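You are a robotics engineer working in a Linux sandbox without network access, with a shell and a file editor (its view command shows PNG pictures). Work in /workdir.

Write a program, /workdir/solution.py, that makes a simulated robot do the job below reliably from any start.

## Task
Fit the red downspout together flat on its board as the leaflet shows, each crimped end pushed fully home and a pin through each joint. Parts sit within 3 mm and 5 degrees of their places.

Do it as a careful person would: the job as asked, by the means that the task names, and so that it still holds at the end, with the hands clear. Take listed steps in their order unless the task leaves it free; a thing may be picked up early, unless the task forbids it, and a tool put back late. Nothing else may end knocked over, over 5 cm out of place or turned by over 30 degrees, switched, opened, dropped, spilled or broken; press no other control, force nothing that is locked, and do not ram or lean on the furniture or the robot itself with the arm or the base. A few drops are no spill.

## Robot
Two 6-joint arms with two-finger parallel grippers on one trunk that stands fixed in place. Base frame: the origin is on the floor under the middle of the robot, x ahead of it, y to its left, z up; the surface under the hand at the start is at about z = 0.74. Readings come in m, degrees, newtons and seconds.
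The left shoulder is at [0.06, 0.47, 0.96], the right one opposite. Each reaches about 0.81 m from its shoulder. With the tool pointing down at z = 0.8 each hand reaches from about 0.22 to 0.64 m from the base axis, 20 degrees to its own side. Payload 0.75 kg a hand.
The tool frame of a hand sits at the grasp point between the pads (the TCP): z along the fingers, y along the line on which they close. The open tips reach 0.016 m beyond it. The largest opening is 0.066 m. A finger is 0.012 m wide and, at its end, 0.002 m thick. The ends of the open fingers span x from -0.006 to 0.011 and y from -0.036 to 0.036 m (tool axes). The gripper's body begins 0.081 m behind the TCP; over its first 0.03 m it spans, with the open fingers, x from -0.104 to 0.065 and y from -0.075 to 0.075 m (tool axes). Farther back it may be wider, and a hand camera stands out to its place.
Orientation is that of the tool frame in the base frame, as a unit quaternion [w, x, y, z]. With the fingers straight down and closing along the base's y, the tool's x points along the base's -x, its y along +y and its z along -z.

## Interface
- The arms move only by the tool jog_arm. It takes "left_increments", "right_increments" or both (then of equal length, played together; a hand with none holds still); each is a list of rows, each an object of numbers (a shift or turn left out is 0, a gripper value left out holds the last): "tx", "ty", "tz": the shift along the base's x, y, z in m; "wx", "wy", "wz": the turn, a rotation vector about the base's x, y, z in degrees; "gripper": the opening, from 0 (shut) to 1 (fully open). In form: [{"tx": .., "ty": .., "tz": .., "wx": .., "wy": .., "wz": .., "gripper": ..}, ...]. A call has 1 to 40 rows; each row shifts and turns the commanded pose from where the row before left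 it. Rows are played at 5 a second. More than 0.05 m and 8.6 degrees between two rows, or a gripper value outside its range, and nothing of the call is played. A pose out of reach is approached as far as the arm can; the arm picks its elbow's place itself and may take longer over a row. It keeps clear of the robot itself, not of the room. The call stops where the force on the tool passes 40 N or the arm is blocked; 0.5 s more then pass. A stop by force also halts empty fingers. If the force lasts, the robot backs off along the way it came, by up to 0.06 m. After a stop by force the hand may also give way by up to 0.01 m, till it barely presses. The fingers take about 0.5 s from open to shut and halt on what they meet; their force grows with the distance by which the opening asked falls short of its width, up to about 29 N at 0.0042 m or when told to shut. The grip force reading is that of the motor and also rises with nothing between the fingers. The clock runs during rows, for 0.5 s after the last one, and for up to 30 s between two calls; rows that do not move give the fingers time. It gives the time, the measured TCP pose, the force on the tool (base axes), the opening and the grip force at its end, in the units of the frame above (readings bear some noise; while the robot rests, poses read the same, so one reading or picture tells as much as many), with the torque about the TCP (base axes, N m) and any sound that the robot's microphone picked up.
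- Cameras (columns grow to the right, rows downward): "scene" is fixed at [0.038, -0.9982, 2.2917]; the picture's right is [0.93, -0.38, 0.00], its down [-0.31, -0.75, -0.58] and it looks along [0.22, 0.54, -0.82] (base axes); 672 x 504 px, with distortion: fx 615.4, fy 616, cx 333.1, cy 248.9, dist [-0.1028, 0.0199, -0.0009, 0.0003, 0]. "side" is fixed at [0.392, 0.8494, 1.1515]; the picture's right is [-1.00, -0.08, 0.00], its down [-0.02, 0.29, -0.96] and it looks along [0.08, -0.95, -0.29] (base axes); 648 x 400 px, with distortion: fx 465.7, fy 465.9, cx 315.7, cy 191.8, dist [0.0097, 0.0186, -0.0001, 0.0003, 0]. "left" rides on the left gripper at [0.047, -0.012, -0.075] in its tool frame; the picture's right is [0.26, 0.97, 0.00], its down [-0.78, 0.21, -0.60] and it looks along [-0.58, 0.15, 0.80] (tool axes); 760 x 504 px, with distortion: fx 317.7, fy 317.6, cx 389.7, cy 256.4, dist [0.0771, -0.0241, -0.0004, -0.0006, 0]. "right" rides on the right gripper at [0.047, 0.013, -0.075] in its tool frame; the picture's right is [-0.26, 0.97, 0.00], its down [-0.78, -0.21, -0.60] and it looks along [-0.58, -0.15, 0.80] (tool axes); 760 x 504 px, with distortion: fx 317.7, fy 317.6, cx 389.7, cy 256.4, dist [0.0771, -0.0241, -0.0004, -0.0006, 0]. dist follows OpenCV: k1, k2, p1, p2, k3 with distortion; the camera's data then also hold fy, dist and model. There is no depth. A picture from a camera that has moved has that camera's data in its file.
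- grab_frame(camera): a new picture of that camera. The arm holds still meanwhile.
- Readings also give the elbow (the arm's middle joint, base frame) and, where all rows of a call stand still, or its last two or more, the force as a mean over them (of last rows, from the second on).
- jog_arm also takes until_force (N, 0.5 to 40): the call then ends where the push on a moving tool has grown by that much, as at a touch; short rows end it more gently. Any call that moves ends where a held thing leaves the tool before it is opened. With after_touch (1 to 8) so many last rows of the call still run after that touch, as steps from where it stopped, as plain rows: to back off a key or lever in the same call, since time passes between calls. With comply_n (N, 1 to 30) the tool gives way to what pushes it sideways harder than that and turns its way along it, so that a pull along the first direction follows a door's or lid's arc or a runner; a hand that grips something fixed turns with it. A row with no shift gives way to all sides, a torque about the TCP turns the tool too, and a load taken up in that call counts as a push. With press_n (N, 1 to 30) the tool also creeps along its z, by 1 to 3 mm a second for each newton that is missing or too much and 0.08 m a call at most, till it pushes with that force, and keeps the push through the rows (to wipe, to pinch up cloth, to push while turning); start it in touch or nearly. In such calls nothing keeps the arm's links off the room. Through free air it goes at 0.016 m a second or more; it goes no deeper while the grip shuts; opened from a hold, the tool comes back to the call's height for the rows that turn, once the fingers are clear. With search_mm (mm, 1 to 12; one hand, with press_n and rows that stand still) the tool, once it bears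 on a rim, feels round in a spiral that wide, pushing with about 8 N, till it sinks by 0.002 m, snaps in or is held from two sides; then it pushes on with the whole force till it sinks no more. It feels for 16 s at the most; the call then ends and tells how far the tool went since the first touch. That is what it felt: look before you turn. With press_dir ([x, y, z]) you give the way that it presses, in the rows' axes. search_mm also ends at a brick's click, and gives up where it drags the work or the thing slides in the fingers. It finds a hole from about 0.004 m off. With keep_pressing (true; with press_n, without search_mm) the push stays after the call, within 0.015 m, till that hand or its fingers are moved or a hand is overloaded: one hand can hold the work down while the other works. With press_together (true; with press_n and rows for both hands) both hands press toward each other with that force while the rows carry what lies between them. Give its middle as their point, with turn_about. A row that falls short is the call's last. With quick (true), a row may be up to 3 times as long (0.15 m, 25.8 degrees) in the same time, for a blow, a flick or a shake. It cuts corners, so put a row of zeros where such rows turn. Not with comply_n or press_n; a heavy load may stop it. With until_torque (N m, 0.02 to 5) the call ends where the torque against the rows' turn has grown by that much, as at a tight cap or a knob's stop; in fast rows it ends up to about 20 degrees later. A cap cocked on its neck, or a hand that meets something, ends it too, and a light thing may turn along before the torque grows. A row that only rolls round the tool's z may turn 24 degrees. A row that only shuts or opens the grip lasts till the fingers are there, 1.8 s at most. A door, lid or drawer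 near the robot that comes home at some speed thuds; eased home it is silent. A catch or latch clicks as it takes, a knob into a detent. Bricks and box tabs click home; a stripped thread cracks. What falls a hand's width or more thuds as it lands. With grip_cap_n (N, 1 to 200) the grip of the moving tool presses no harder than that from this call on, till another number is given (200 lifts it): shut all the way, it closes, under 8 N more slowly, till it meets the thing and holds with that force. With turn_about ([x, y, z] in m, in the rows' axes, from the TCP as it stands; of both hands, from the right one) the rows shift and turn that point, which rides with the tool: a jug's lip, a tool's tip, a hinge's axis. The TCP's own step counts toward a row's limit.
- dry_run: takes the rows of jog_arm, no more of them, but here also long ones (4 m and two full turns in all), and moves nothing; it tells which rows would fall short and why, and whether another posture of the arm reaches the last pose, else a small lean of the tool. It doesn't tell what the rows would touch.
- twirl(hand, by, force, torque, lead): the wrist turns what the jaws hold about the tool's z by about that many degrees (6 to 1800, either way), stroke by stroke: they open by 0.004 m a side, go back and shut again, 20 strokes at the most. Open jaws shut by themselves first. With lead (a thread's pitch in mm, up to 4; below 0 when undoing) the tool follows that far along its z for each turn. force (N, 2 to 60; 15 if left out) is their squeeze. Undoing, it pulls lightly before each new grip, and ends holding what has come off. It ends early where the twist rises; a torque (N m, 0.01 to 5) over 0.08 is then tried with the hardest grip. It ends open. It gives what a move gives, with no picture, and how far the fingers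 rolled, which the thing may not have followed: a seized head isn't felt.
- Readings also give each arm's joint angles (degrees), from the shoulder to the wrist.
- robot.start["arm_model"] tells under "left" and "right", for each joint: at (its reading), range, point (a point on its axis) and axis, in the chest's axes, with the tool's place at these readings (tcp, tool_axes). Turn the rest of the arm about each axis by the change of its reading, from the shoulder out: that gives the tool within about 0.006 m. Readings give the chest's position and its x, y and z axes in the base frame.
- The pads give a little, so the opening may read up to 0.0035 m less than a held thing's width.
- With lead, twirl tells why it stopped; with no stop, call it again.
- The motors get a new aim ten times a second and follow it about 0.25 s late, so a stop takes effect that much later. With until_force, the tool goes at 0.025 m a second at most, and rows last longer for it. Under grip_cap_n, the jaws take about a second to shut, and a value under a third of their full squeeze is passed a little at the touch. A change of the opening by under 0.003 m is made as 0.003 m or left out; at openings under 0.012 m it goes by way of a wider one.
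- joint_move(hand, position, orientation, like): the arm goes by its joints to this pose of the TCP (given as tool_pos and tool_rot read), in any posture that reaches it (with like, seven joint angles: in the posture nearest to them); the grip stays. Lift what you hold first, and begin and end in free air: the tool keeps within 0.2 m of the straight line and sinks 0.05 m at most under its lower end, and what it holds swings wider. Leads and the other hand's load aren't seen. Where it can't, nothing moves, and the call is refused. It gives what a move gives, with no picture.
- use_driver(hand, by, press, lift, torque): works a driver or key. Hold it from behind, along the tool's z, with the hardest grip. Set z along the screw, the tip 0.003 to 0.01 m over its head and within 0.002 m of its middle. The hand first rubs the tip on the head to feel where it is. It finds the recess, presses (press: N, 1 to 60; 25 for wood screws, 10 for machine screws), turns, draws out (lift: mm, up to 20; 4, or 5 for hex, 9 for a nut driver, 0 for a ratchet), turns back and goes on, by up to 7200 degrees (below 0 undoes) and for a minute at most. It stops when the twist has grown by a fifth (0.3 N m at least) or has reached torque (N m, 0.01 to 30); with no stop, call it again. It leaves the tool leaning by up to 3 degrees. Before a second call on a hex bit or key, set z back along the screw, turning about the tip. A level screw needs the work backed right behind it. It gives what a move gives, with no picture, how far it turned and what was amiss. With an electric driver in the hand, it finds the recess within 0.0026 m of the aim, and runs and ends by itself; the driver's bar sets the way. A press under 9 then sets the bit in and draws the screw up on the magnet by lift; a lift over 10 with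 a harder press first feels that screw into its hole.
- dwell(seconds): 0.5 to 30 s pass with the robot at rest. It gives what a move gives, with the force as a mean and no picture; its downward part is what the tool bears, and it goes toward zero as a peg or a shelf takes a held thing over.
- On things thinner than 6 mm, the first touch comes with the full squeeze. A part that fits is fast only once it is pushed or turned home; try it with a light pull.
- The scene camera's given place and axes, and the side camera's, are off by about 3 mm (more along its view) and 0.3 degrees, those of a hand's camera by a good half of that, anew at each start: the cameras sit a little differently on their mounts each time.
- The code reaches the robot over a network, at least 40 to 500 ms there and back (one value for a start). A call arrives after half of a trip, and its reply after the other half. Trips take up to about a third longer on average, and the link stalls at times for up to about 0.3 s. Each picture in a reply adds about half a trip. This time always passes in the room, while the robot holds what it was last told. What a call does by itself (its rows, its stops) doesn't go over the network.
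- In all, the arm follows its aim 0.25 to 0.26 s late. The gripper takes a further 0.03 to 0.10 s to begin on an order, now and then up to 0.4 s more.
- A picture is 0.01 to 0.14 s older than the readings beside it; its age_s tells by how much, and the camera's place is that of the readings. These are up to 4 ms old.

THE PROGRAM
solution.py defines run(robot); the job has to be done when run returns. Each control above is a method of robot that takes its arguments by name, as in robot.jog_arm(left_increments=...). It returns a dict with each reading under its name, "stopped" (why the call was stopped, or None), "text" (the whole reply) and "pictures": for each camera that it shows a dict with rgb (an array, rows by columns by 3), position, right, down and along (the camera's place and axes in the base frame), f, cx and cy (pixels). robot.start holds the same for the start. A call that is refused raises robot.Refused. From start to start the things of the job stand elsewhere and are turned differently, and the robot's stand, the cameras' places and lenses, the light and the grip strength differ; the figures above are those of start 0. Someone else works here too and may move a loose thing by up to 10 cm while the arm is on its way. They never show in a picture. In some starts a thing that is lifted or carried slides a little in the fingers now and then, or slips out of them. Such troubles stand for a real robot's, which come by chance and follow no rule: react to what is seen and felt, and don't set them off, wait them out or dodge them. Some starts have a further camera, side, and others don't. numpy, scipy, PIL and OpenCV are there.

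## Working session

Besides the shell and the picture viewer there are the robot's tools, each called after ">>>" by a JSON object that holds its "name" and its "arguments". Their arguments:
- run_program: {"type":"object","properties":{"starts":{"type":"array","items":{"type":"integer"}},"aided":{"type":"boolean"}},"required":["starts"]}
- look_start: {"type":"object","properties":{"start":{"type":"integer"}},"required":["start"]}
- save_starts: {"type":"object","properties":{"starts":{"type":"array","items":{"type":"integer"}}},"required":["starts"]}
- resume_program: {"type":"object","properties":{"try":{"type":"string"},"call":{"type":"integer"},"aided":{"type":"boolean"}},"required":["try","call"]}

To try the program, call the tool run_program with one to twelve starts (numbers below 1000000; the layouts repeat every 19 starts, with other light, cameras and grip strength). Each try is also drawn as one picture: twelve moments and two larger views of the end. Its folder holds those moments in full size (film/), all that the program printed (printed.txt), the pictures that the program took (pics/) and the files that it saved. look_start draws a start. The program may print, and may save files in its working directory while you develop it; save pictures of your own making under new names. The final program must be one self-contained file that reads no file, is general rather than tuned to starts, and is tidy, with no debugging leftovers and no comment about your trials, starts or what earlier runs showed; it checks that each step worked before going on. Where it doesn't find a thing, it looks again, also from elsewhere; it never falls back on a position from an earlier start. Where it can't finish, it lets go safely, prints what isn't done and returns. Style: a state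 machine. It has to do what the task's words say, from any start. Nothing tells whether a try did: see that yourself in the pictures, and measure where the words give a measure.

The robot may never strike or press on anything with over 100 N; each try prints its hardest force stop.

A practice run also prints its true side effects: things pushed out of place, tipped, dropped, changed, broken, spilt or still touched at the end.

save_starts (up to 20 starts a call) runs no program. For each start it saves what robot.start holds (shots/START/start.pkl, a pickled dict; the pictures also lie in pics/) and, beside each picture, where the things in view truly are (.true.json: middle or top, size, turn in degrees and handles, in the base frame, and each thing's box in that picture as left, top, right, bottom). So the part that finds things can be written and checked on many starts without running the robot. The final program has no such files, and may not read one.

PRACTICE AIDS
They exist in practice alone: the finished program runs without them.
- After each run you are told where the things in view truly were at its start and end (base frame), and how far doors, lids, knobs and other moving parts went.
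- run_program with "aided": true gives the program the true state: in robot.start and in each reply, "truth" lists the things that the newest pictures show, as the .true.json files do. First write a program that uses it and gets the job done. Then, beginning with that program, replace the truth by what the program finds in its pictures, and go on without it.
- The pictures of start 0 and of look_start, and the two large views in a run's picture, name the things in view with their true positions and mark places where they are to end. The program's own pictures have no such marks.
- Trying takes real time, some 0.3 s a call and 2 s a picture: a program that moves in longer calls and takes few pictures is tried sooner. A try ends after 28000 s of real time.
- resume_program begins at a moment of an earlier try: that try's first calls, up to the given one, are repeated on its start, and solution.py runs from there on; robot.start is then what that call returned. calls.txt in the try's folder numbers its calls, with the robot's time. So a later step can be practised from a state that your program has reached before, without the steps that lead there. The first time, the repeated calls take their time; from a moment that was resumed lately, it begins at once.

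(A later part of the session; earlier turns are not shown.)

```bash
cd /workdir; cat src/j_job.py
```

```text
# ---------------------------------------------------------------- the job

# Poses for a look round, given for the left hand: x, y, z, yaw, lean, roll.
PARK = (0.28, 0.52, 1.05, 0, 0, 0)
SURVEY = [(0.34, 0.42, 1.06, 0, 0, 0), (0.50, 0.44, 1.04, 0, 0, 0), (0.55, 0.28, 0.95, -60, 22, 35),
          (0.48, 0.16, 1.04, -20, 5, 20), (0.34, 0.14, 1.06, -20, 0, 20), (0.32, 0.16, 0.93, -45, 35, 0),
          (0.44, 0.04, 0.94, -48, 12, -70), (0.46, 0.10, 0.93, 10, 18, 100), (0.50, 0.22, 0.94, -30, -18, 0),
          (0.27, 0.20, 1.05, -30, -8, 30), (0.27, 0.42, 1.05, 0, -8, 0)]
PIN_COUNT = len(STEPS)
SEAT = PIN_SHANK - (TOP_Z - HOLE_Z)         # how far below the hole the tip of a seated pin is
# Where a pin is tried in its first, second and third go at a hole: how far beyond it and beside it.
FEELS = [[(0, 0), (0, 0), (-0.003, 0)], [(0, 0), (0.003, 0), (-0.005, 0)], [(0, 0), (0, 0.0025), (0, -0.0025)]]
MOST_TROUBLES, MOST_MOVES, MOST_PUSHES = 12, 90, 4


class State(enum.Enum):
    SURVEY = 'look round and find everything'
    DECIDE = 'choose the next step'
    CARRY = 'bring a part or a pin to another place'
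    PUSH = 'push a crimp home'
    MEASURE = 'look closely at a joint'
    PIN = 'put a pin through a joint'
    INSPECT = 'look over the finished work'
    RECOVER = 'let go after a step that failed'
    LEAVE = 'take the hands away and report'
    END = 'nothing more'


def pose_at(grasp, place, lift=0.0):
    """The tool's pose in one grasp of a thing at a place."""
    p, r = tool_poses(grasp, place, lift)
    return p[0, 0], r[0, 0]


class Job:
    """The state machine: each state is a method that does its step, checks it and returns the next state."""

    def __init__(self, robot):
        self.robot = robot
        self.hands = [Hand(side, robot) for side in SIDES]
        self.out = list(self.hands)             # hands that are not parked
        self.board, self.parts, self.pins = None, make_kit(), []
        self.move = self.step = self.hold = None
        self.reached = 0                        # how many joints have been made
        self.measured, self.closed = {}, set()
        self.pushes, self.stalled = collections.Counter(), collections.Counter()
        self.driven, self.troubles, self.moves = [], [], 0
        self.inspected = self.recovering = False

    def run(self):
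        state = State.SURVEY
        while state is not State.END:
            try:
                state = getattr(self, state.name.lower())()
            except (Trouble, self.robot.Refused) as trouble:
                self.troubles.append(str(trouble))
                state = State.RECOVER if state is not State.LEAVE else State.END

    @property
    def world(self):
        return World(self.board, [part for part in self.parts if part.place is not None] + self.pins)

    @property
    def planner(self):
        return Planner(self.hands, self.board, self.parts, self.pins)

    # -------- going about

    def park(self, hand):
        goal = hand.joints(hand.own_pose(*PARK))
        hand.swing([goal] if self.board is None else route(hand, goal, self.world))
        self.out.remove(hand)

    def bring_out(self, hand):
        """Only one hand is over the board at a time."""
        for other in [h for h in self.out if h is not hand]:
            self.park(other)
        self.out = [hand]

    def travel(self, hand, goal, opening, world=None):
        world = world or self.world
        if hand.leeway(goal) < -2:
            raise Trouble(f'the {hand.side} hand does not reach there')
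        self.bring_out(hand)
        if opening != hand.opening:
            ends, cost = exits(hand, hand.goal, world)
            if len(ends) and headroom(hand, hand.pose, hand.opening) < 0:
                hand.swing([ends[cost.argmin()]])
            hand.grip(opening)
        hand.swing(route(hand, goal, world))

    def look_at(self, hand, spots, weights, count):
        views = []
        for q in viewpoints(hand, spots, weights, self.world, count):
            self.travel(hand, q, FULL_OPENING)
            views.append(hand.look())
        return views

    def nearest_hand(self, spot):
        return min(self.hands, key=lambda hand: norm(hand.shoulder - spot) - 0.03 * (hand in self.out))

    # -------- keeping track of things

    def refit(self, part, views, reach):
        """Brings a part's place up to date. Returns whether its hole or pin bears that out."""
        others = [p for p in self.parts if p is not part and p.place is not None]
        place, merit, holes = fit_part(part, part.place, views, others, reach)
        if merit + 40 * holes < 30:
            raise Trouble(f'the {part.name} is not where it was')
        part.place = place
        return holes > 0 or part.pinned

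    def refind(self, pin, views):
        for reach in (0.005, 0.018):
            found = fit_pin(views, pin.place, reach, self.parts)
            if found and norm(found[1][:2] - pin.place[:2]) < reach - 0.001 and all(
                    norm(found[1][:2] - other.place[:2]) > 0.01 for other in self.pins if other is not pin):
                pin.place = found[1]
                return
        raise Trouble('a pin is not where it was')

    def observe(self, views, things, reach=0.006):
        """Brings the places of some things up to date, and makes sure that nothing else in sight has moved."""
        for part in [t for t in things if isinstance(t, Part)]:
            self.refit(part, views, reach)
        if any(at_odds(view, self.board, self.parts) for view in views):
            raise Trouble('a part is not where it was')
        for pin in self.pins:
            if pin in things or any(astray(view, pin, self.parts) for view in views):
                self.refind(pin, views)

    def study(self, hand, parts):
        """Looks closely at some parts, most of all at their holes."""
        spots = [to_world(p.place, p.points([-0.036, 0.036], TOP_Z - 0.01, 0.025)) for p in parts]
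        weights = [np.full(len(s), 1 / len(s)) for s in spots] + [np.full(len(parts), 0.7)]
        views = self.look_at(hand, np.concatenate(spots + [[p.hole() for p in parts]]), np.concatenate(weights), 1 + len(parts))
        for part in parts:
            if not views or not self.refit(part, views, 0.012):
                views += self.look_at(self.nearest_hand(part.hole()), part.hole()[None], np.ones(1), 2)
                if not views or not self.refit(part, views, 0.012):
                    raise Trouble(f'the hole in the {part.name} is not where it should be')
        self.observe(views, parts, 0.004)
        return views

    def note_standing_pins(self, views, parts):
        for part in parts:
            votes = [vote for vote in (pin_stands(view, part) for view in views) if vote is not None]
            if votes:
                part.pinned = bool(np.mean(votes) > 0.4)

    def trace_chain(self, views):
        """Follows the joined parts from the long pipe on; a push may have shoved them. Returns those found."""
        pipe = self.parts[ANCHOR]
        for shifts in (np.outer(np.arange(-4, 5), [0, 0.025, 0]), np.outer(np.arange(-6, 7), [0.016, 0, 0])):
            pipe.place, there = best_fit(pipe, [compose(pipe.place, shift) for shift in shifts], views, [])
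        known = [pipe] * bool(there)
        for moving, fixed in [step for step in STEPS if self.pushes[step]]:
            part, gaps = self.parts[moving], (0,) if self.parts[max(moving, fixed)].pinned else (0, 0.014, 0.028, 0.042)
            if self.parts[fixed] in known:
                part.place, there = best_fit(part, [home(self.parts, moving, fixed, gap) for gap in gaps], views, known)
                known += [part] * bool(there)
        return known

    def locate(self, views):
        """Finds the parts and pins in some views. Returns whether all of them are there."""
        known = self.trace_chain(views) if self.pushes[STEPS[0]] and self.parts[ANCHOR].place is not None else []
        missing = [part for part in self.parts if part not in known]
        for part in missing:
            part.place = None
        search_parts(missing, views, self.board, known)
        if any(part.place is None for part in self.parts):
            return False
        final = assembly(self.parts, self.parts[ANCHOR].place)[0]
        (a, a_home), (b, b_home) = [(self.parts[i], final[i].place) for i in (2, 4)]
        if norm((a.place - a_home)[:2]) + norm((b.place - b_home)[:2]) > norm((b.place - a_home)[:2]) + norm((a.place - b_home)[:2]):
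            a.place, b.place = b.place, a.place
        self.note_standing_pins(views, self.driven)
        lying = PIN_COUNT - sum(part.pinned for part in self.parts)
        self.pins = [Pin(place) for place in find_pins(views, self.board, self.parts)[:lying]]
        return len(self.pins) == lying

    # -------- taking and letting go

    def take(self, hand, thing, grasp):
        """Looks at a thing, comes down round it and shuts the fingers.

        Returns the grasp as it came about, or None if the thing lies otherwise than was planned for."""
        planned, taking, is_pin = compose(thing.place, thing.middle), grasp.taking(), isinstance(thing, Pin)
        self.travel(hand, hand.joints(pose_at(taking, thing.place, thing.hover)), grasp.opening[0])
        self.observe([hand.look()], [thing])
        off = relative(planned, compose(thing.place, thing.middle))
        if norm(off[:2]) > 0.003 or abs(off[2]) > 5:
            return None
        self.hold = hand, thing, grasp, None
        hand.line([pose_at(taking, thing.place, thing.skim)], 0.06)
        hand.settle(0.0013)
        hand.line([pose_at(taking, thing.place, -0.003 * is_pin)], 0.04)
        if hand.miss()[2] < -0.009:
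            raise Trouble(f'the fingers met something on their way round the {thing.name}')
        hand.grip(0)
        self.check_grip()
        p, r = hand.pose
        across = np.r_[r[:2, 1], 0] / norm(r[:2, 1])
        slide = p - pose_at(taking, thing.place)[0]
        slide -= across * (slide @ across)
        if is_pin:
            slide[2] = (FINGERTIP @ grasp.pose[1][0].T)[:, 2].min() - (FINGERTIP @ r.T)[:, 2].min()
        back = rot_z(heading(grasp.pose[1][0][:, 1]) - heading(across))
        held = grasp.pose[0] + back @ slide, (back @ r)[None]
        self.hold = hand, thing, grasp, held
        return held

    def check_grip(self):
        hand, thing, grasp, _ = self.hold
        if not -0.0045 < hand.width - grasp.width[0] < 0.003:
            raise Trouble(f'the {thing.name} is not properly between the fingers')

    def release(self):
        hand, thing, grasp, _ = self.hold
        hand.relax()
        hand.grip(grasp.opening[0])
        self.hold, hand.load = None, np.zeros((0, 4))
        hand.shift(UP * thing.hover, 0.05)

    def set_down(self, place):
        hand, thing, _, held = self.hold
        hand.line([pose_at(held, place, 0.007)], 0.06)
        hand.settle(0.0015)
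        hand.line([pose_at(held, place, -0.001)], 0.03)
        thing.place = place
        self.release()

    def put_back(self):
        """Lays a held pin down where it was taken."""
        hand, pin, _, held = self.hold
        self.travel(hand, hand.joints(pose_at(held, pin.place, pin.hover)), 0, self.world.without(pin))
        self.set_down(pin.place)

    # -------- pinning

    def aim_pin(self, part, body, tip, rotation, feel):
        """Looks at the held pin and at a hole, and brings the tip just over it. Returns the tip and the spot aimed at."""
        hand, hole = self.hold[0], part.hole()
        self.check_grip()
        view, axis = hand.look(), (tip - body) / norm(tip - body)
        slide = slide_in_hand(view, body, axis)
        if not abs(slide) < 0.006:
            raise Trouble('the pin has slid in the fingers')
        tip, hole = tip + slide * axis, (find_hole(view, part, part.place) or [hole])[0]
        target = hole + rot_z(heading(rotation[:, 2])) @ [feel[0] - 0.0005, feel[1], 0] - 0.0006 * along(part.place[2])
        hand.line([(target + UP * 0.005 - rotation @ tip, rotation)], 0.04)
        if norm(hand.miss()[:3]) > 0.003:
            hand.settle(0.003, 1)
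        hand.trim(tip, target, 0.0008)
        return tip, target

    def sink_pin(self, part, tip, target):
        """Lowers the held pin with a light push. If it stalls, its tip is steered to the side where the crimp's hole
        lies when a joint stands a little open. Returns whether the pin is seated."""
        hand, stalls = self.hold[0], 0
        for _ in range(9):
            now, goal = (p + r @ tip - target for p, r in (hand.pose, hand.true_pose(hand.goal)))
            blocked = now[2] - goal[2] > 0.003
            stalls += blocked
            if blocked and -now[2] > SEAT - 0.0035 or stalls > 3:
                break
            steer = (-0.001 * stalls * along(part.place[2]) - now) * blocked
            hand.shift(np.r_[steer[:2], max(now[2] - 0.0075, -SEAT - 0.0045) - goal[2]], 0.025)
        return -now[2] > SEAT - 0.0035

    # -------- the states

    def survey(self):
        for hand in list(self.out):
            self.park(hand)
        views = []
        for turn in (0, 25, -25):
            for hand in self.hands:
                if hand.opening != FULL_OPENING:
                    hand.grip(FULL_OPENING)
                self.out = [hand]
                for x, y, z, yaw, lean, roll in SURVEY:
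                    q = hand.joints(hand.own_pose(x - abs(turn) * 0.0008, y + turn * 0.0016, z, yaw, lean, roll + turn))
                    if hand.leeway(q) > 0:
                        hand.swing([q])
                        views.append(hand.look())
                hand.swing([hand.joints(hand.own_pose(*PARK))])
                self.out = []
            if self.board is None:
                agree = calibrate(self.hands, views) > 12
                tied = [sum(agree[i].any() for i, v in enumerate(views) if v.arm is hand) for hand in self.hands]
                self.board = find_board(views) if min(tied) >= 6 else None
            if self.board is not None and self.locate(views):
                break
        if self.board is None or any(part.place is None for part in self.parts):
            self.troubles.append('not all parts can be found')
            return State.LEAVE
        self.measured, self.closed = {}, set()
        return State.DECIDE

    def decide(self):
        self.moves += 1
        if self.moves > MOST_MOVES or len(self.troubles) >= MOST_TROUBLES:
            return State.LEAVE
        planner = self.planner
        built = planner.built()
        bare = [step for index in PIN_ORDER for step in STEPS if max(step) == index and not self.parts[index].pinned]
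        doubtful = [step for step in STEPS[:self.reached] if step not in built][:1] + [step for step in built if step in bare and step not in self.closed]
        for self.step in doubtful + (bare[:1] if built == STEPS else []):
            if self.step not in self.measured:
                return State.MEASURE
        self.reached = len(built)
        for self.step in built:
            if self.step in bare and self.step not in self.closed and self.pushes[self.step] < MOST_PUSHES:
                self.move = planner.fit(*self.step)
                if self.move:
                    return State.CARRY if self.move.lift else State.PUSH
        if built != STEPS:
            self.step = STEPS[len(built)]
            if not built and not planner.joined(*self.step) and not planner.workable(self.parts[ANCHOR].place):
                self.move = planner.lay_anchor()
            else:
                self.move = None if planner.joined(*self.step) else planner.clear_pin()
            self.move = self.move or planner.fit(*self.step)
            if self.move and not self.move.lift and self.step not in self.measured:
                return State.MEASURE
        elif bare and self.pins:
            self.step = bare[0]
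            self.move = planner.pin(max(self.step))
            if isinstance(self.move, tuple):
                return State.PIN
        else:
            return State.INSPECT
        if not self.move:
            raise Trouble('no way was found to go on')
        return State.CARRY if self.move.lift else State.PUSH

    def carry(self):
        move = self.move
        hand, thing = move.hand, move.thing
        held = self.take(hand, thing, move.grasp)
        if held is None:
            return State.DECIDE
        hand.line([pose_at(held, place, move.lift) for place in move.places], 0.08)
        self.check_grip()
        hand.learn(0.7)
        self.set_down(move.places[-1])
        if isinstance(thing, Pin):
            self.observe([hand.look()], [thing])
            return State.DECIDE
        self.measured.clear()
        if thing is self.parts[self.step[0]] and self.planner.joined(*self.step):
            return State.MEASURE
        self.study(hand, [thing])
        return State.DECIDE

    def push(self):
        hand, part = self.move.hand, self.move.thing
        held = self.take(hand, part, self.move.grasp)
        if held is None:
            self.measured.clear()
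            return State.DECIDE
        self.pushes[self.step] += 1
        gap = self.measured[self.step]
        shut = seam(self.parts, *self.step)[0] - gap
        self.measured.clear()

        def poses(*backs):
            return [pose_at(held, home(self.parts, *self.step, shut + back), 0.0015) for back in backs]

        if gap > CRIMP:
            hand.line([raised(hand.true_pose(hand.goal), 0.003)] + poses(max(gap, CRIMP + 0.008), CRIMP + 0.005), 0.03)
            hand.settle(0.001)
        if gap > 0.012:
            hand.line(poses(0.009), 0.025)
            hand.settle(0.0012, 1)
        hand.line(poses(-0.0012), 0.02)
        hand.settle(0.001, 2)
        self.check_grip()
        part.place = home(self.parts, *self.step, shut)
        self.release()
        return State.MEASURE

    def measure(self):
        crimp, mouth = (self.parts[i] for i in sorted(self.step))
        views = self.study(self.nearest_hand(mouth.hole()), [crimp, mouth])
        gap, offset, kink = seam(self.parts, *self.step)
        if gap < CRIMP / 2 and not mouth.pinned:        # the hole in a bare crimp may pass for the one in the mouth
            place, _ = best_fit(mouth, [mouth.place, compose(mouth.place, [CRIMP, 0, 0])], views, [crimp])
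            if norm(place[:2] - mouth.place[:2]) > CRIMP / 2:
                raise Trouble(f'the crimp has not gone into the {mouth.name}')
            lines = [line for line in (gap_in_view(view, mouth) for view in views) if line is not None]
            if lines and gap < 0.004:
                gap = np.median(lines)
        self.measured[self.step] = gap
        self.closed.discard(self.step)
        if gap < (0.0005 if self.stalled[self.step] else 0.0012) and abs(offset) < 0.002 and abs(kink) < 2.5:
            self.closed.add(self.step)
        return State.DECIDE

    def pin(self):
        (hand, pin, grasp), part = self.move, self.parts[max(self.step)]
        held = self.take(hand, pin, grasp)
        if held is None:
            return State.DECIDE
        held = held[0][0], held[1][0]
        body, tip = ((np.array([x, 0, PIN_Z]) - held[0]) @ held[1] for x in (0, PIN_BODY / 2 + PIN_SHANK))
        world = self.world.without(pin)
        cost, yaw = plan_drive(hand, part, held, world)
        if np.isinf(cost):
            raise Trouble(f'the hole in the {part.name} is out of reach')
        hand.load = np.array([[*body, 0.009], [*(body + tip) / 2, 0.005], [*tip, 0.004]])
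        rotation = pin_poses(held, part.hole(), [yaw], 0)[1][0, 0]
        hand.shift(UP * pin.hover, 0.06)
        self.travel(hand, hand.joints((part.hole() + UP * 0.022 - rotation @ tip, rotation)), 0, world)
        self.measured.clear()
        for feel in FEELS[self.stalled[self.step] % len(FEELS)]:
            point, target = self.aim_pin(part, body, tip, rotation, feel)
            if self.sink_pin(part, point, target):
                break
            hand.relax()
            hand.shift(UP * (target[2] + 0.022 - (hand.pose[0] + rotation @ point)[2]), 0.04)
        else:
            self.stalled[self.step] += 1
            self.put_back()
            self.troubles.append(f'the pin does not go through the joint at the {part.name}')
            return State.DECIDE
        self.pins.remove(pin)
        self.driven.append(part)
        part.pinned = True
        self.release()
        self.note_standing_pins([hand.look()], [part])
        if not part.pinned:
            raise Trouble(f'the pin does not stand in the {part.name}')
        return State.DECIDE

    def inspect(self):
        standing = sum(part.pinned for part in self.parts)
        for hand in sorted(self.hands, key=lambda h: h not in self.out):
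            parts = [self.parts[i] for i in PIN_ORDER if min(self.hands, key=lambda h: norm(h.shoulder - self.parts[i].hole())) is hand]
            holes = np.array([part.hole() for part in parts])
            views = self.look_at(hand, holes + UP * 0.012, np.ones(len(holes)), 2) if len(holes) else []
            self.observe(views, [])
            self.note_standing_pins(views, parts)
        if sum(part.pinned for part in self.parts) < standing:
            raise Trouble('a pin has come out')
        self.inspected = True
        return State.LEAVE

    def recover(self):
        if self.hold:
            hand, thing, grasp, held = self.hold
            again, self.recovering = self.recovering, True      # a second trouble here leads straight to letting go
            if held is not None and hand.width > 0.005 and not again:
                if isinstance(thing, Pin):
                    self.put_back()
                else:
                    hand.shift(UP * (held[0][0, 2] - hand.pose[0][2]), 0.03)
            if self.hold:
                self.release()
        self.recovering = False
        return State.SURVEY if len(self.troubles) < MOST_TROUBLES else State.LEAVE

    def leave(self):
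        pinned = [self.parts[max(step)].pinned for step in STEPS]
        for step, fast in zip(STEPS, pinned):
            names = ' and '.join('the ' + self.parts[i].name for i in step)
            if STEPS.index(step) >= self.reached:
                print(f'Not done: {names} are not joined.')
            elif not fast:
                print(f'Not done: the joint of {names} has no pin.')
        if all(pinned) and self.inspected:
            print('Done: all five joints are pushed home and pinned.')
        elif self.troubles:
            print('Last trouble:', self.troubles[-1])
        for hand in list(self.out):
            self.park(hand)
        return State.END


def run(robot):
    Job(robot).run()
```

```bash
cd /workdir; cat dev/lib.py dev/trace.py dev/devkit.py dev/mk.sh dev/hp.py dev/pm.py
```

```text
import glob,pickle,json,sys,time
exec(''.join(open(f).read() for f in sorted(glob.glob('/workdir/src/[a-y]_*.py'))))
np.set_printoptions(precision=4,suppress=True,linewidth=200)
sys.path.insert(0,'/workdir/dev')
from mont import mont
from PIL import Image
exec(open('/workdir/dev/devkit.py').read())
def arms_of(f):
    hs,kw=pickle.load(open(f,'rb')); arms={}
    for d in hs: a=Arm(d['side']); a.errors=d['errors']; arms[d['side']]=a
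    return arms,kw
def pic(f):
    j=json.load(open(f[:-4]+'.json')); j['rgb']=np.array(Image.open(f).convert('RGB')); j['position']=np.array(j['position']); return j
def views_of(run,arms):
    return {f.split('/')[-1][:-4]:View(arms[f.split('_')[-1][:-4]],pic(f)) for f in sorted(glob.glob(f'/workdir/runs/{run}/pics/*.png')) if f.split('_')[-1][:-4] in arms and '/000_' not in f}
def show(v,k=2,g=.75): return (255*(cv2.resize(v.rgb,None,fx=k,fy=k,interpolation=cv2.INTER_CUBIC)/255.)**g).astype(np.uint8)
def draw(im,v,P,col=(0,255,255),k=2,r=1):
    for u in v.project(np.array(P).reshape(-1,3)):
        if abs(u).max()<5000: cv2.circle(im,(int(u[0]*k+(k-1)/2+.5),int(u[1]*k+(k-1)/2+.5)),r,col,-1)
def survey(run):
    arms,kw=arms_of(f'/workdir/runs/{run}/rig.pkl'); V=list(views_of(run,arms).values())
    if len(V)==19: V.pop(9)
    for v,(p,a) in zip(V,kw['poses']): v.place,v.axes=p,a
    class R: truth=kw.get('first',kw['truth'])
    return arms,V,things(R,kw['G'])
RUNS=[f'023_start{n}' for n in range(19,29)]
def jobstate(run,call):
    d,hs,ps,pins,out=pickle.load(open(f'/workdir/runs/{run}/job{call}.pkl','rb')); arms={}
    for x in hs: a=Arm(x['side']); a.errors=x['errors']; a.tint=x['tint']; arms[a.side]=a
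    kit=make_kit()
    for p,x in zip(kit,ps): p.place,p.pinned=x
    return d,arms,kit,[Pin(p) for p in pins]
def picmap(run):
    """call number -> picture file"""
    log=pickle.load(open(f'/workdir/runs/{run}/log.pkl','rb')); calls=[n for n,k,kw,r in log if k=='grab_frame']
    fs=sorted(glob.glob(f'/workdir/runs/{run}/pics/*.png'),key=lambda f:int(f.split('/')[-1].split('_')[0]))
    fs=[f for f in fs if '/000_' not in f]
    return dict(zip(calls[::-1],fs[::-1]))
def view_at(run,call,arms):
    f=picmap(run)[call]; return View(arms[f.split('_')[-1][:-4]],pic(f))
def offjob(run,call):
    d,arms,kit,pins=jobstate(run,call); j=Job.__new__(Job); j.__dict__.update(d); j.hands=list(arms.values()); j.parts,j.pins=kit,pins; return j,arms
def truth_at(run,a,b,G):
    """things as last told between calls a and b"""
    out=[]
    for n,k,kw,r in pickle.load(open(f'/workdir/runs/{run}/log.pkl','rb')):
        if a<=n<=b and r.get('truth'):
            class R: truth=r['truth']
            for t in things(R,G): out=[o for o in out if not(o['name']==t['name'] and norm(o['p']-t['p'])<.02)]+[t]
    return out
def errs(j,T): return ' '.join('BSALCM'[i]+(str((relative(true_of(p,p.place,T),p.place)*[1e3,1e3,1]).round(1)) if p.place is not None else '-') for i,p in enumerate(j.parts))
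def main(robot):
    resume=RESUME
    T0=robot.truth; t00=time.time()
    class J(Job):
        G=None
        def nm(s,t): return 'p' if isinstance(t,Pin) else 'BSALCM'[s.parts.index(t)]
        def err(s,t):
            if s.G is None or not robot.truth: return ''
            T=things(robot,s.G)
            try: q=min(true_pins(T),key=lambda q:norm(q[:2]-t.place[:2])) if isinstance(t,Pin) else true_of(t,t.place,T)
            except ValueError: return s.nm(t)+'?'
            return s.nm(t)+str((relative(q,t.place)*[1e3,1e3,1]).round(1))
        def observe(s,views,th,reach=.006):
            old=[t.place for t in th]
            try: Job.observe(s,views,th,reach)
            finally: print('     seen',robot.n,*[s.err(t)+' moved'+str((relative(o,t.place)*[1e3,1e3,1]).round(1)) for t,o in zip(th,old)])
        def sink_pin(s,part,tip,target):
            hand=s.hold[0]; f=lambda:((hand.pose[0]+hand.pose[1]@tip-target)*1e3).round(1); tr=[f()]; old=hand.shift
            def sh(*a): old(*a); tr.append(f())
            hand.shift=sh
            try: ok=Job.sink_pin(s,part,tip,target)
            finally: del hand.shift
            print('       sink',robot.n,ok,'tip',(tip*1e3).round(1),'aim',(to_local(part.place,target)[:2]*1e3-[15,0]).round(1),*tr); return ok
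        def take(s,hand,thing,grasp):
            held=Job.take(s,hand,thing,grasp)
            if held is not None: print('     held',robot.n,((held[0]-grasp.pose[0])[0]*1e3).round(1),to_turn(held[1][0]@grasp.pose[1][0].T).round(1),hand.width)
            return held
        def locate(s,views):
            if s.G is None and T0:
                try: s.G=anchor(views,[t for t in T0 if 'board' in t['name']][0])
                except Exception as e: print('no anchor',e)
            ok=Job.locate(s,views); keep=robot.truth
            if not s.moves: robot.truth=T0
            print('  located',ok,*[s.err(t) or s.nm(t) if t.place is not None else s.nm(t)+'-NONE' for t in s.parts+s.pins]); robot.truth=keep
            return ok
        def note_standing_pins(s,views,parts):
            Job.note_standing_pins(s,views,parts)
            if s.reached==5: print('     standing',[[int(h) for h in (pin_stands(v,p) for v in views) if h is not None] for p in parts])
        def run(s,state=State.SURVEY):
            while state is not State.END:
                if state is State.DECIDE: s.save()
                else:
                    d=''
                    if state in(State.CARRY,State.PUSH):
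                        m=s.move; g=m.grasp; d=f"{s.nm(m.thing)} {m.hand.side} lean{g.lean[0]:.0f} tw{g.twist[0]:.0f} tilt{np.degrees(np.arcsin(g.pose[1][0,2,1])):.0f} w{g.width[0]*1e3:.0f}/{g.opening[0]*1e3:.0f} lift{m.lift} cost{m.cost:.1f} {m.thing.place.round(3)}->{m.places[-1].round(3)}"
                    if state is State.PIN: d=f"{s.nm(s.parts[max(s.step)])} {s.move[0].side} lean{s.move[2].lean[0]:.0f} tw{s.move[2].twist[0]:.0f} {s.move[1].place.round(3)}"
                    print(f'{robot.n} [{time.time()-t00:.0f}s]',state.name,d,flush=True)
                was=state
                try: state=getattr(s,state.name.lower())()
                except (Trouble,robot.Refused) as e:
                    s.troubles.append(str(e)); print('  !! TROUBLE',robot.n,e,flush=True); state=State.RECOVER if state is not State.LEAVE else State.END
                    if len(s.troubles)>STOP_AT: return
                if was is State.MEASURE: print('     seam',*[s.nm(s.parts[i]) for i in s.step],(seam(s.parts,*s.step)*[1e3,1e3,1]).round(1),'gap %.1f'%(1e3*s.measured.get(s.step,np.nan)))
        def save(s):
            d={k:v for k,v in s.__dict__.items() if k not in('robot','move','hold','hands','parts','pins','out','driven')}
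            pickle.dump((d,[{k:v for k,v in h.__dict__.items() if k!='robot'} for h in s.hands],[(p.place,p.pinned) for p in s.parts],[p.place for p in s.pins],[h in s.out for h in s.hands]),open(f'job{robot.n+N0}.pkl','wb'))
    j=J(robot); N0=0
    if resume:
        d,hs,ps,pins,out=pickle.load(open(f'/workdir/runs/{resume[0]}/job{resume[1]}.pkl','rb')); j.__dict__.update(d); robot.n=resume[1]; j.troubles=[]; j.measured=j.measured if isinstance(j.measured,dict) else {}
        for h,x in zip(j.hands,hs): h.__dict__.update(x)
        for p,x in zip(j.parts,ps): p.place,p.pinned=x
        j.driven=[p for p in j.parts if p.pinned]; j.pins=[Pin(p) for p in pins]; j.out=[h for h,o in zip(j.hands,out) if o]
    j.run(State.DECIDE if resume else State.SURVEY)
    robot.grab_frame(camera='scene')
    if robot.truth:
        T=things(robot,(0,np.zeros(3))); k=make_kit()
        if j.G is not None:
            for p,q in zip(k,j.parts): p.place=true_of(q,q.place,things(robot,j.G))
            print('TRUE seams',*[(seam(k,*s)*[1e3,1e3,1]).round(1) for s in STEPS])
STOP_AT=2
RESUME=None
import pickle,os,sys,time
np.set_printoptions(precision=4,suppress=True,linewidth=200)
class Spy:
    """counts calls, keeps replies"""
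    def __init__(s,robot): s._r=robot; s.start=robot.start; s.Refused=robot.Refused; s.n=0; s.truth=robot.start.get('truth'); s.log=[]
    def __getattr__(s,k):
        f=getattr(s._r,k)
        def g(**kw):
            r=f(**kw); s.n+=1
            if r.get('truth'): s.truth=r['truth']
            s.log.append((s.n,k,kw,{a:b for a,b in r.items() if a!='pictures'})); s.last=r
            return r
        return g
def anchor(views,board):
    """my world <- true world, by the dev map"""
    sys.path.insert(0,'/workdir/dev'); import grain,__main__; __main__.Map=grain.Map
    m=pickle.load(open('/workdir/dev/map.pkl','rb')); B=(board['centre'][0],board['centre'][1],board['yaw']+90); out=[]
    for v in views:
        c=grain.Cam(dict(rgb=v.rgb,f=v.lens[0,0],fy=v.lens[1,1],cx=v.lens[0,2],cy=v.lens[1,2],dist=v.dist,position=v.place,right=v.axes[:,0],down=v.axes[:,1],along=v.axes[:,2]))
        grain.to_board(c,B); ncc,_=m.search(c,yaws=(-1.5,0,1.5),tilts=(0,),rng=10)
        if ncc<.7: continue
        R=rot_z(B[2])@c.R; t=rot_z(B[2])@c.t+[B[0],B[1],0]; D=v.axes@R.T; o=np.r_[B[:2],.752]
        out.append(np.r_[heading(D[:,0]),(v.place+D@(o-t))[:2]])
    a=np.median(out,0); return a[0],np.r_[a[1:],0]-rot_z(a[0])@[B[0],B[1],0]
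def save_rig(rig,name,**kw):
    pickle.dump(([{k:v for k,v in h.__dict__.items() if k!='robot'} for h in rig.hands],kw),open(name,'wb')); print('saved',name,'at call',rig.robot.n)
def load_rig(robot,name):
    rig=Rig(robot); hs,kw=pickle.load(open(name,'rb'))
    for h,d in zip(rig.hands,hs): h.__dict__.update(d)
    return rig,kw
def say(rig,h,tag=''):
    g=h.true_pose(h.goal); p=h.pose; r=rig.reply
    extra=[l for l in r['text'].split('\n') if not l.startswith(('time_s','left_','right_','chest','left joints allow','right joints allow'))]
    print(rig.robot.n,tag,h.side[0],p[0],'err',((p[0]-g[0])*1e3).round(1),to_turn(p[1]@g[1].T).round(1),'F',h.force.round(1),'w',h.width,r[h.side+'_gripper_force'],r['stopped'] or '',extra or '')
def things(robot,G):
    out=[]
    for t in robot.truth: out.append(dict(t,p=rot_z(G[0])@t['centre']+G[1],a=t.get('yaw',0)+G[0]))
    return out
def scene(rig,names=('pipe','elbow'),cam='scene'):
    rig.robot.grab_frame(camera=cam); print('   truth',rig.robot.n,[(t['name'].replace('red ','')[:5],*t['centre'],t['yaw'],t['tilt']) for t in rig.robot.truth if any(n in t['name'] for n in names)])
def centre_line(kind,s):
    """point and heading at arc length s"""
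    if kind==0 or s<.04: return np.array([s,0,0]),0
    a=min(np.degrees((s-.04)/.055),75); e=max(0,s-.04-np.radians(75)*.055)
    return np.array([.04+.055*np.sin(np.radians(a)),kind*.055*(1-np.cos(np.radians(a))),0])+e*along(kind*a),kind*a
def part(t):
    if 'elbow' in t['name']:
        k=-1 if t['tilt']>90 else 1; m=t['p']-rot_z(t['a'])@[.0652,k*.0366,0]
    else: k=0; m=t['p']-along(t['a'])*t['size'][0]/2
    return k,m,t['a']
EL=.04+np.radians(75)*.055+.025
def run(robot):
    robot=Spy(robot)
    try: main(robot)
    finally: pickle.dump(robot.log,open('log.pkl','wb'))
def fresh_rig(robot,name):
    rig=Rig(robot); hs,kw=pickle.load(open(name,'rb'))
    for h,d in zip(rig.hands,hs): h.errors=d['errors']; h.command=h.aim(h.q,np.zeros(6))
    return rig,kw
def true_places(T):
    out=[]
    for t in T:
        if 'red' in t['name'] and ('pipe' in t['name'] or 'elbow' in t['name']):
            k,m,a=part(t); out.append((k,t['size'][0],np.r_[m[:2],a]))
    return out
def true_of(p,place,T):
    c=[q for k,l,q in true_places(T) if k==p.bend and (k or abs(l-p.length-CRIMP)<.01)]
    return min(c,key=lambda q:np.linalg.norm(q[:2]-place[:2]))
def true_pins(T): return [np.r_[(t['p']-.005*along(t['a']+90))[:2],t['a']+90] for t in T if 'pin' in t['name'] and t['tilt']>45]
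#!/bin/bash
# usage: mk.sh [python lines appended]
cd /workdir; cat src/[a-y]_*.py dev/devkit.py dev/trace.py > solution.py; for l in "$@"; do echo "$l" >> solution.py; done; python -m py_compile solution.py
exec(open('/workdir/dev/lib.py').read())
run,job,a,b=sys.argv[1],*map(int,sys.argv[2:5])
d,hs,ps,pins,out=pickle.load(open(f'/workdir/runs/{run}/job{job}.pkl','rb'))
class R: start=None
for n,k,kw,r in pickle.load(open(f'/workdir/runs/{run}/log.pkl','rb')):
    if not a<=n<=b or k!='jog_arm': continue
    side='left' if 'left_increments' in kw else 'right'; R.start=r; h=Hand(side,R); h.errors=[x for x in hs if x['side']==side][0]['errors']; p,m=h.pose
    print(n,len(kw[side+'_increments']),(p*1e3).round(1),'yaw',heading(m[:,1]).round(1),'z-axis',np.degrees(m[:2,2]).round(1),'w',r[side+'_width'],'F',r[side+'_force'])
import sys,glob; sys.path.insert(0,'/workdir/dev')
from mont import mont
import numpy as np
from PIL import Image
run=sys.argv[1]; fs=sorted(glob.glob(f'/workdir/runs/{run}/pics/*.png'))
sel=[f for f in fs if any(f.split('/')[-1].startswith(a) for a in sys.argv[2:])] if len(sys.argv)>2 else fs
mont([(255*(np.array(Image.open(f).convert('RGB'))/255.)**.75).astype(np.uint8) for f in sel],'/workdir/tmp/a.png',2 if len(sel)<=6 else 3,[f.split('/')[-1] for f in sel],1 if len(sel)<=6 else .75)
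```

```bash
cd /workdir; for n in 100 101 108; do echo "=== $n"; cut -c1-220 runs/028_start$n/printed.txt | head -48; done
```

```text
=== 100
0 [0s] SURVEY 
  located True B[-1.1  0.4  0.6] S[ 0.8  0.7 -0.3] A[ 1.1 -1.2  0.2] L[ 0.2  0.9 -0.3] C[-0.8  0.5  0.5] M[ 1.   0.9 -0.9] p[-1.4  0.5  0.4] p[0.9 0.4 1.4] p[-0.3 -0.2 -1.6] p[ 0.3 -0.7 -0.6] p[ 1.9 -0.4 -1.6]
48 [311s] CARRY p left lean-12 tw0 tilt0 w13/28 lift0.028 cost0.5 [  0.464   0.119 186.   ]->[  0.508   0.223 260.   ]
     seen 51 p[0.1 1.2 0.4] moved[1.5 0.6 0. ]
     held 57 [-1.1  0.  -0. ] [0.3 0.3 0. ] 0.0116
     seen 66 p[1.2 1.  0.4] moved[-2.5 -1.9  1. ]
66 [393s] CARRY p left lean-12 tw0 tilt-0 w13/28 lift0.028 cost0.2 [ 0.495  0.131 57.   ]->[ 0.432  0.024 80.   ]
     seen 68 p[-1.5 -1.6 -0.6] moved[-1.8 -0.9  0. ]
     held 74 [-0.8 -0.  -0. ] [-0.4 -0.1  0. ] 0.0118
     seen 81 p[-1.2 -0.2 -1.6] moved[ 0.5  2.7 -2. ]
81 [435s] CARRY p left lean25 tw0 tilt0 w13/28 lift0.028 cost0.6 [  0.494   0.04  336.   ]->[  0.481  -0.002 360.   ]
     seen 83 p[ 0.2  0.  -1.6] moved[-1.7  0.3  0. ]
     held 89 [ 1.5 -0.  -0. ] [-0.3 -0.3  0. ] 0.0116
     seen 99 p[ 1.1 -0.1  0.4] moved[ 3.4 -2.   0. ]
99 [487s] CARRY A left lean12 tw0 tilt0 w57/66 lift0.028 cost0.9 [  0.532   0.341 344.765]->[  0.557   0.137 344.283]
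     seen 103 A[ 1.  -1.3 -0.2] moved[-0.1 -0.1 -0.4]
     held 107 [ 2.  -0.   0.2] [-0.  -0.3  0. ] 0.0562
116 [538s] MEASURE 
     seen 122 A[ 0.6 -1.1 -0.2] moved[ 0. -0. -0.] L[ 0.1  0.5 -0.2] moved[ 0.  0. -0.]
     seam A L [38.6 -0.6  0. ] gap 38.6
122 [554s] PUSH A left lean25 tw0 tilt0 w57/66 lift0.0 cost5.0 [  0.557   0.136 344.343]->[  0.555   0.097 344.393]
     seen 124 A[ 0.4 -1.  -0.7] moved[-0.2  0.1 -0.4]
     held 127 [-1.9  0.   2.3] [-0.2 -0.2  0. ] 0.0562
139 [617s] MEASURE 
     seen 149 A[ 0.8 -0.5 -0.9] moved[-0.   0.1 -0. ] L[-18.   -0.7   0.6] moved[-0.  0. -0.]
  !! TROUBLE 149 the crimp has not gone into the long pipe
     seam A L [-1.3 -0.9  0.5] gap nan
149 [643s] RECOVER 
149 [643s] SURVEY 
  located True B[-1.1  0.4  0.4] S[ 1.2  0.7 -0.1] A[ 0.7 -0.9 -0.5] L[ 0.8  0.9 -0.1] C[ 0.6  0.3 -0.2] M[ 1.1  0.9 -0.9] p[ 1.1 -0.2  1.4] p[1.1 1.2 0.4] p[ 2.3 -0.3  0.4] p[ 0.3 -0.3 -1.6] p[-0.3 -0.2 -1.6]
196 [793s] MEASURE 
     seen 202 A[ 1.1 -0.4 -0.9] moved[0. 0. 0.] L[ 0.7  1.3 -0.1] moved[-0. -0.  0.]
     seam A L [17.3  0.8 -0.2] gap 17.3
202 [829s] PUSH A left lean25 tw0 tilt0 w57/66 lift0.0 cost5.0 [  0.555   0.095 344.664]->[  0.556   0.078 344.429]
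     seen 206 A[ 1.3 -0.  -1.7] moved[ 0.2  0.4 -0.8]
     held 212 [2.5 0.  5.7] [-0.1 -0.8  0. ] 0.0564
220 [914s] MEASURE 
     seen 228 A[ 1.  -0.5 -0.8] moved[ 0. -0. -0.] L[ 0.3  0.6 -0.2] moved[ 0.   0.  -0.1]
     seam A L [-0.5  0.8  0.6] gap 0.2
228 [946s] CARRY p left lean0 tw0 tilt0 w13/28 lift0.028 cost0.0 [  0.396   0.081 273.   ]->[  0.357   0.049 360.   ]
     seen 232 p[ 1.9  0.8 -1.6] moved[ 0.9  1.  -3. ]
     held 238 [2.1 0.  0.1] [ 0.2 -0.6 -0. ] 0.0116
     seen 246 p[ 1.6 -0.9 -0.6] moved[-0.2 -2.   0. ]
246 [1003s] CARRY S right lean0 tw0 tilt0 w57/66 lift0.028 cost0.1 [  0.505  -0.099 251.442]->[  0.443  -0.095 320.   ]
     seen 249 S[ 1.2 -0.1  0.2] moved[ 0.1 -0.8  0.4]
     held 255 [ 2.   0.  -1.3] [-0.3 -0.5  0. ] 0.0559
     seen 268 S[ 1.6  0.1 -1. ] moved[-0.   0.  -0.1]
268 [1067s] CARRY S left lean53 tw0 tilt0 w57/66 lift0.028 cost1.4 [  0.44   -0.095 318.574]->[  0.452   0.107 343.738]
=== 101
0 [0s] SURVEY 
  located True B[-0.  -0.9  0.8] S[-0.6  0.7  0. ] A[ 0.5 -0.1  0.2] L[ 0.3  1.6 -0.6] C[ 0.5  0.7 -0.5] M[ 1.2  0.2 -0.7] p[0.  1.2 0.3] p[0.8 0.4 0.3] p[-1.2  0.8  1.3] p[ 0.7 -0.3 -1.7] p[-1.3  0.   0.3]
48 [298s] CARRY p left lean0 tw0 tilt0 w13/28 lift0.028 cost0.0 [  0.414   0.273 342.   ]->[  0.347   0.244 360.   ]
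     seen 51 p[1.8 0.5 0.3] moved[1.  0.1 0. ]
     held 56 [ 3.6 -0.   0.1] [-0.1 -0.7  0. ] 0.0116
     seen 66 p[ 1.1 -0.2  0.3] moved[ 1.6 -0.8  0. ]
66 [382s] CARRY A left lean0 tw0 tilt0 w57/66 lift0.028 cost0.7 [  0.513   0.516 345.913]->[  0.543   0.312 345.082]
     seen 70 A[-0.1  0.5 -0.1] moved[-0.3 -0.4 -0.4]
     held 73 [ 0.3  0.  -0.5] [ 0. -0. -0.] 0.0563
81 [429s] MEASURE 
     seen 87 A[ 1.3 -0.7 -0.7] moved[-0.  0.  0.] L[ 0.6  1.  -0.8] moved[ 0. -0. -0.]
     seam A L [39.8  0.2 -0.1] gap 39.8
87 [444s] PUSH A left lean0 tw0 tilt0 w57/66 lift0.0 cost4.5 [  0.542   0.312 345.044]->[  0.543   0.272 344.924]
     seen 89 A[ 0.5 -0.5 -0.7] moved[-0.8  0.1 -0. ]
     held 92 [ 1.6 -0.   2.5] [-0.1 -0.5  0. ] 0.0564
102 [502s] MEASURE 
     seen 108 A[ 1.  -0.8  0. ] moved[-0.  -0.   0.1] L[-22.9  -0.6   0.5] moved[-0.  0. -0.]
  !! TROUBLE 108 the crimp has not gone into the long pipe
     seam A L [-0.8 -1.4 -1.5] gap nan
108 [517s] RECOVER 
108 [517s] SURVEY 
  located True B[ 0.2 -0.9  0.7] S[-0.3  0.9 -0.2] A[ 0.9 -0.8  0.4] L[ 0.2  2.1 -0.6] C[ 0.2  0.7 -0.3] M[ 1.2  0.1 -0.6] p[0.  1.2 0.3] p[ 1.2 -1.   0.3] p[-0.6  0.8  1.3] p[-1.3  0.   0.3] p[ 0.7 -0.3 -1.7]
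155 [666s] MEASURE 
     seen 161 A[ 1.2 -0.6  0.1] moved[-0. -0.  0.] L[ 1.1  2.4 -0.9] moved[ 0.  0. -0.]
     seam A L [23.6  0.2 -3. ] gap 23.6
161 [689s] PUSH A left lean0 tw0 tilt0 w57/66 lift0.0 cost4.5 [  0.544   0.27  345.83 ]->[  0.549   0.25  342.786]
     seen 163 A[ 0.4 -0.5 -0.4] moved[-0.8  0.1 -0.6]
     held 167 [ 1.1 -0.   1.8] [-0.2 -0.2  0. ] 0.0563
175 [740s] MEASURE 
     seen 181 A[ 1.1 -1.7 -0.6] moved[ 0. -0.  0.] L[ 1.   1.4 -0.1] moved[ 0.  0. -0.]
     seam A L [-0.4  1.1 -0.5] gap 0.1
181 [760s] CARRY S left lean0 tw0 tilt0 w57/66 lift0.028 cost0.4 [  0.489   0.038 192.453]->[  0.444   0.28  343.075]
     seen 183 S[-0.3  0.9 -0.2] moved[0. 0. 0.]
  !! TROUBLE 183 the short pipe is not where it was
183 [777s] RECOVER 
183 [777s] SURVEY 
  located True B[ 0.2 -0.9  0.7] S[-0.3  0.9 -0.3] A[ 0.6 -1.5  0.2] L[-0.2  0.8  0. ] C[ 0.4  0.5 -0.5] M[ 1.   0.  -0.6] p[0.3 0.6 0.3] p[ 1.2 -0.6  0.3] p[-0.6  0.8  1.3] p[-1.3  0.   0.3] p[ 0.7 -0.3  1.3]
230 [953s] MEASURE 
     seen 236 A[ 1.  -1.6 -0.7] moved[-0.  0.  0.] L[ 0.8  1.1 -0.2] moved[ 0.  0. -0.]
     seam A L [-0.7  1.  -0.5] gap 0.1
236 [982s] CARRY S left lean0 tw0 tilt0 w57/66 lift0.028 cost0.4 [  0.489   0.038 192.412]->[  0.444   0.28  342.991]
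     seen 238 S[-0.3  0.9 -0.3] moved[0. 0. 0.]
  !! TROUBLE 238 the short pipe is not where it was
238 [996s] RECOVER 
238 [996s] SURVEY 
  located True B[ 0.2 -1.   0.8] S[-0.3  0.8 -0.2] A[ 0.7 -1.7  0.1] L[-0.1  0.8  0. ] C[ 0.3  0.7 -0.4] M[ 1.  -0.1 -0.6] p[0.6 0.8 0.3] p[ 1.2 -0.6  0.3] p[-0.6  0.8  1.3] p[-1.3  0.   0.3] p[ 1.  -0.4  1.3]
285 [1152s] MEASURE 
     seen 291 A[ 0.9 -1.6 -0.7] moved[ 0. -0.  0.] L[ 0.9  1.1 -0.1] moved[ 0.  0. -0.]
=== 108
0 [0s] SURVEY 
  located True B[ 1.   0.1 -0.2] S[-0.6 -1.7 -0.5] A[-1.2 -0.1 -0.2] L[-0.3  1.7 -0.2] C[-0.3  3.  -0.3] M[2.3 1.7 0.3] p[-1.9  0.1  1.1] p[0.3 1.8 1.1] p[0.4 0.1 1.1] p[-0.3  0.6  2.1] p[ 0.  -0.5  0.1]
48 [322s] CARRY p left lean-12 tw0 tilt0 w13/28 lift0.028 cost0.2 [  0.482   0.209 228.   ]->[  0.466   0.258 240.   ]
     seen 51 p[0.7 0.1 1.1] moved[ 0.3 -0.   0. ]
     held 54 [-0.3 -0.  -0. ] [0.3 0.2 0. ] 0.0118
     seen 62 p[ 0.8  0.6 -0.9] moved[1.3 0.5 0. ]
62 [396s] CARRY p left lean12 tw0 tilt0 w42/57 lift0.028 cost1.2 [  0.539   0.24  312.   ]->[  0.49    0.309 300.   ]
     seen 66 p[-1.   0.2  0.1] moved[-3. -0.  0.]
     held 72 [0.  2.1 0. ] [ 0.3 -0.5  0. ] 0.0408
     seen 79 p[-1.2  0.1  0.1] moved[ 0.3 -1.1  0. ]
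79 [441s] CARRY A left lean0 tw0 tilt0 w57/66 lift0.028 cost0.7 [  0.486   0.405 345.683]->[  0.515   0.202 345.679]
     seen 83 A[-1.1  0.1 -1. ] moved[ 0.   0.3 -0.8]
     held 86 [ 1.4 -0.   0.4] [-0.1 -0.1  0. ] 0.0564
93 [485s] MEASURE 
     seen 99 A[-0.2 -0.5  0. ] moved[ 0. -0. -0.] L[-0.4  1.1 -0.2] moved[ 0.  0. -0.]
     seam A L [40.7 -3.  -0.3] gap 40.7
99 [504s] PUSH A left lean0 tw0 tilt0 w57/66 lift0.0 cost4.5 [  0.517   0.202 345.914]->[  0.515   0.162 345.649]
     seen 101 A[-0.  -0.1 -0.6] moved[ 0.2  0.4 -0.6]
     held 107 [ 0.5  0.  -1.7] [-0.  0. -0.] 0.0564
118 [572s] MEASURE 
     seen 124 A[ 0.5 -0.3 -0.6] moved[ 0.  0. -0.] L[-0.4 -0.1  0.9] moved[-0. -0. -0.]
     seam A L [-1.1  0.4  0.4] gap 0.1
124 [587s] CARRY S right lean0 tw0 tilt0 w57/66 lift0.028 cost0.1 [  0.494  -0.134 458.438]->[  0.461  -0.135 320.   ]
     seen 127 S[-1.1 -1.7 -0.5] moved[-0.5  0.  -0. ]
     held 131 [ 0.7 -0.   3. ] [-0.2 -0.1  0. ] 0.0559
     seen 144 S[ 1.3  0.9 -0.4] moved[-0.  0. -0.]
144 [643s] CARRY S left lean53 tw0 tilt0 w57/66 lift0.028 cost2.8 [  0.461  -0.133 319.482]->[  0.41    0.189 345.33 ]
     seen 147 S[ 1.3  0.9 -0.4] moved[0. 0. 0.]
  !! TROUBLE 147 the short pipe is not where it was
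147 [661s] RECOVER 
147 [661s] SURVEY 
  located True B[ 1.  -0.1 -0.2] S[ 1.7  1.7 -1.4] A[ 0.6 -0.6 -0. ] L[-0.2  0.6  0.4] C[-0.9  3.7 -0.3] M[2.4 1.8 0.1] p[-0.2  1.4  1.1] p[-0.3 -0.2  0.1] p[-1.5 -0.2  1.1] p[-0.   0.8 -0.9] p[-0.8  0.8  2.1]
194 [824s] MEASURE 
     seen 200 A[ 0.7 -0.5 -0.2] moved[ 0. -0.  0.] L[-0.3  0.3  0.4] moved[ 0. -0. -0.]
     seam A L [-0.6  0.  -0.4] gap 0.1
200 [858s] CARRY S left lean53 tw0 tilt0 w57/66 lift0.028 cost2.7 [  0.462  -0.133 318.524]->[  0.41    0.188 345.739]
     seen 202 S[ 1.7  1.7 -1.4] moved[0. 0. 0.]
  !! TROUBLE 202 the short pipe is not where it was
202 [865s] RECOVER 
202 [865s] SURVEY 
  located True B[ 1.   0.  -0.2] S[ 1.6  0.9 -0.8] A[ 0.8 -0.7 -0.2] L[-0.1  0.6  0.4] C[-0.5  3.4 -0.4] M[2.5 1.6 0.1] p[-0.2  1.4  1.1] p[ 0.3 -0.5  0.1] p[-1.5 -0.2  1.1] p[-0.8  0.8  2.1] p[ 0.5  1.1 -0.9]
249 [1021s] MEASURE 
     seen 255 A[ 0.6 -0.3 -0.7] moved[-0.   0.  -0.1] L[-0.5 -0.3  1. ] moved[ 0.  -0.1  0. ]
     seam A L [-1.4  0.4  0.7] gap 0.1
255 [1046s] CARRY S left lean53 tw0 tilt0 w57/66 lift0.028 cost2.8 [  0.461  -0.133 319.094]->[  0.41    0.189 345.231]
     seen 257 S[ 1.6  0.9 -0.8] moved[0. 0. 0.]
  !! TROUBLE 257 the short pipe is not where it was
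257 [1054s] RECOVER 
```

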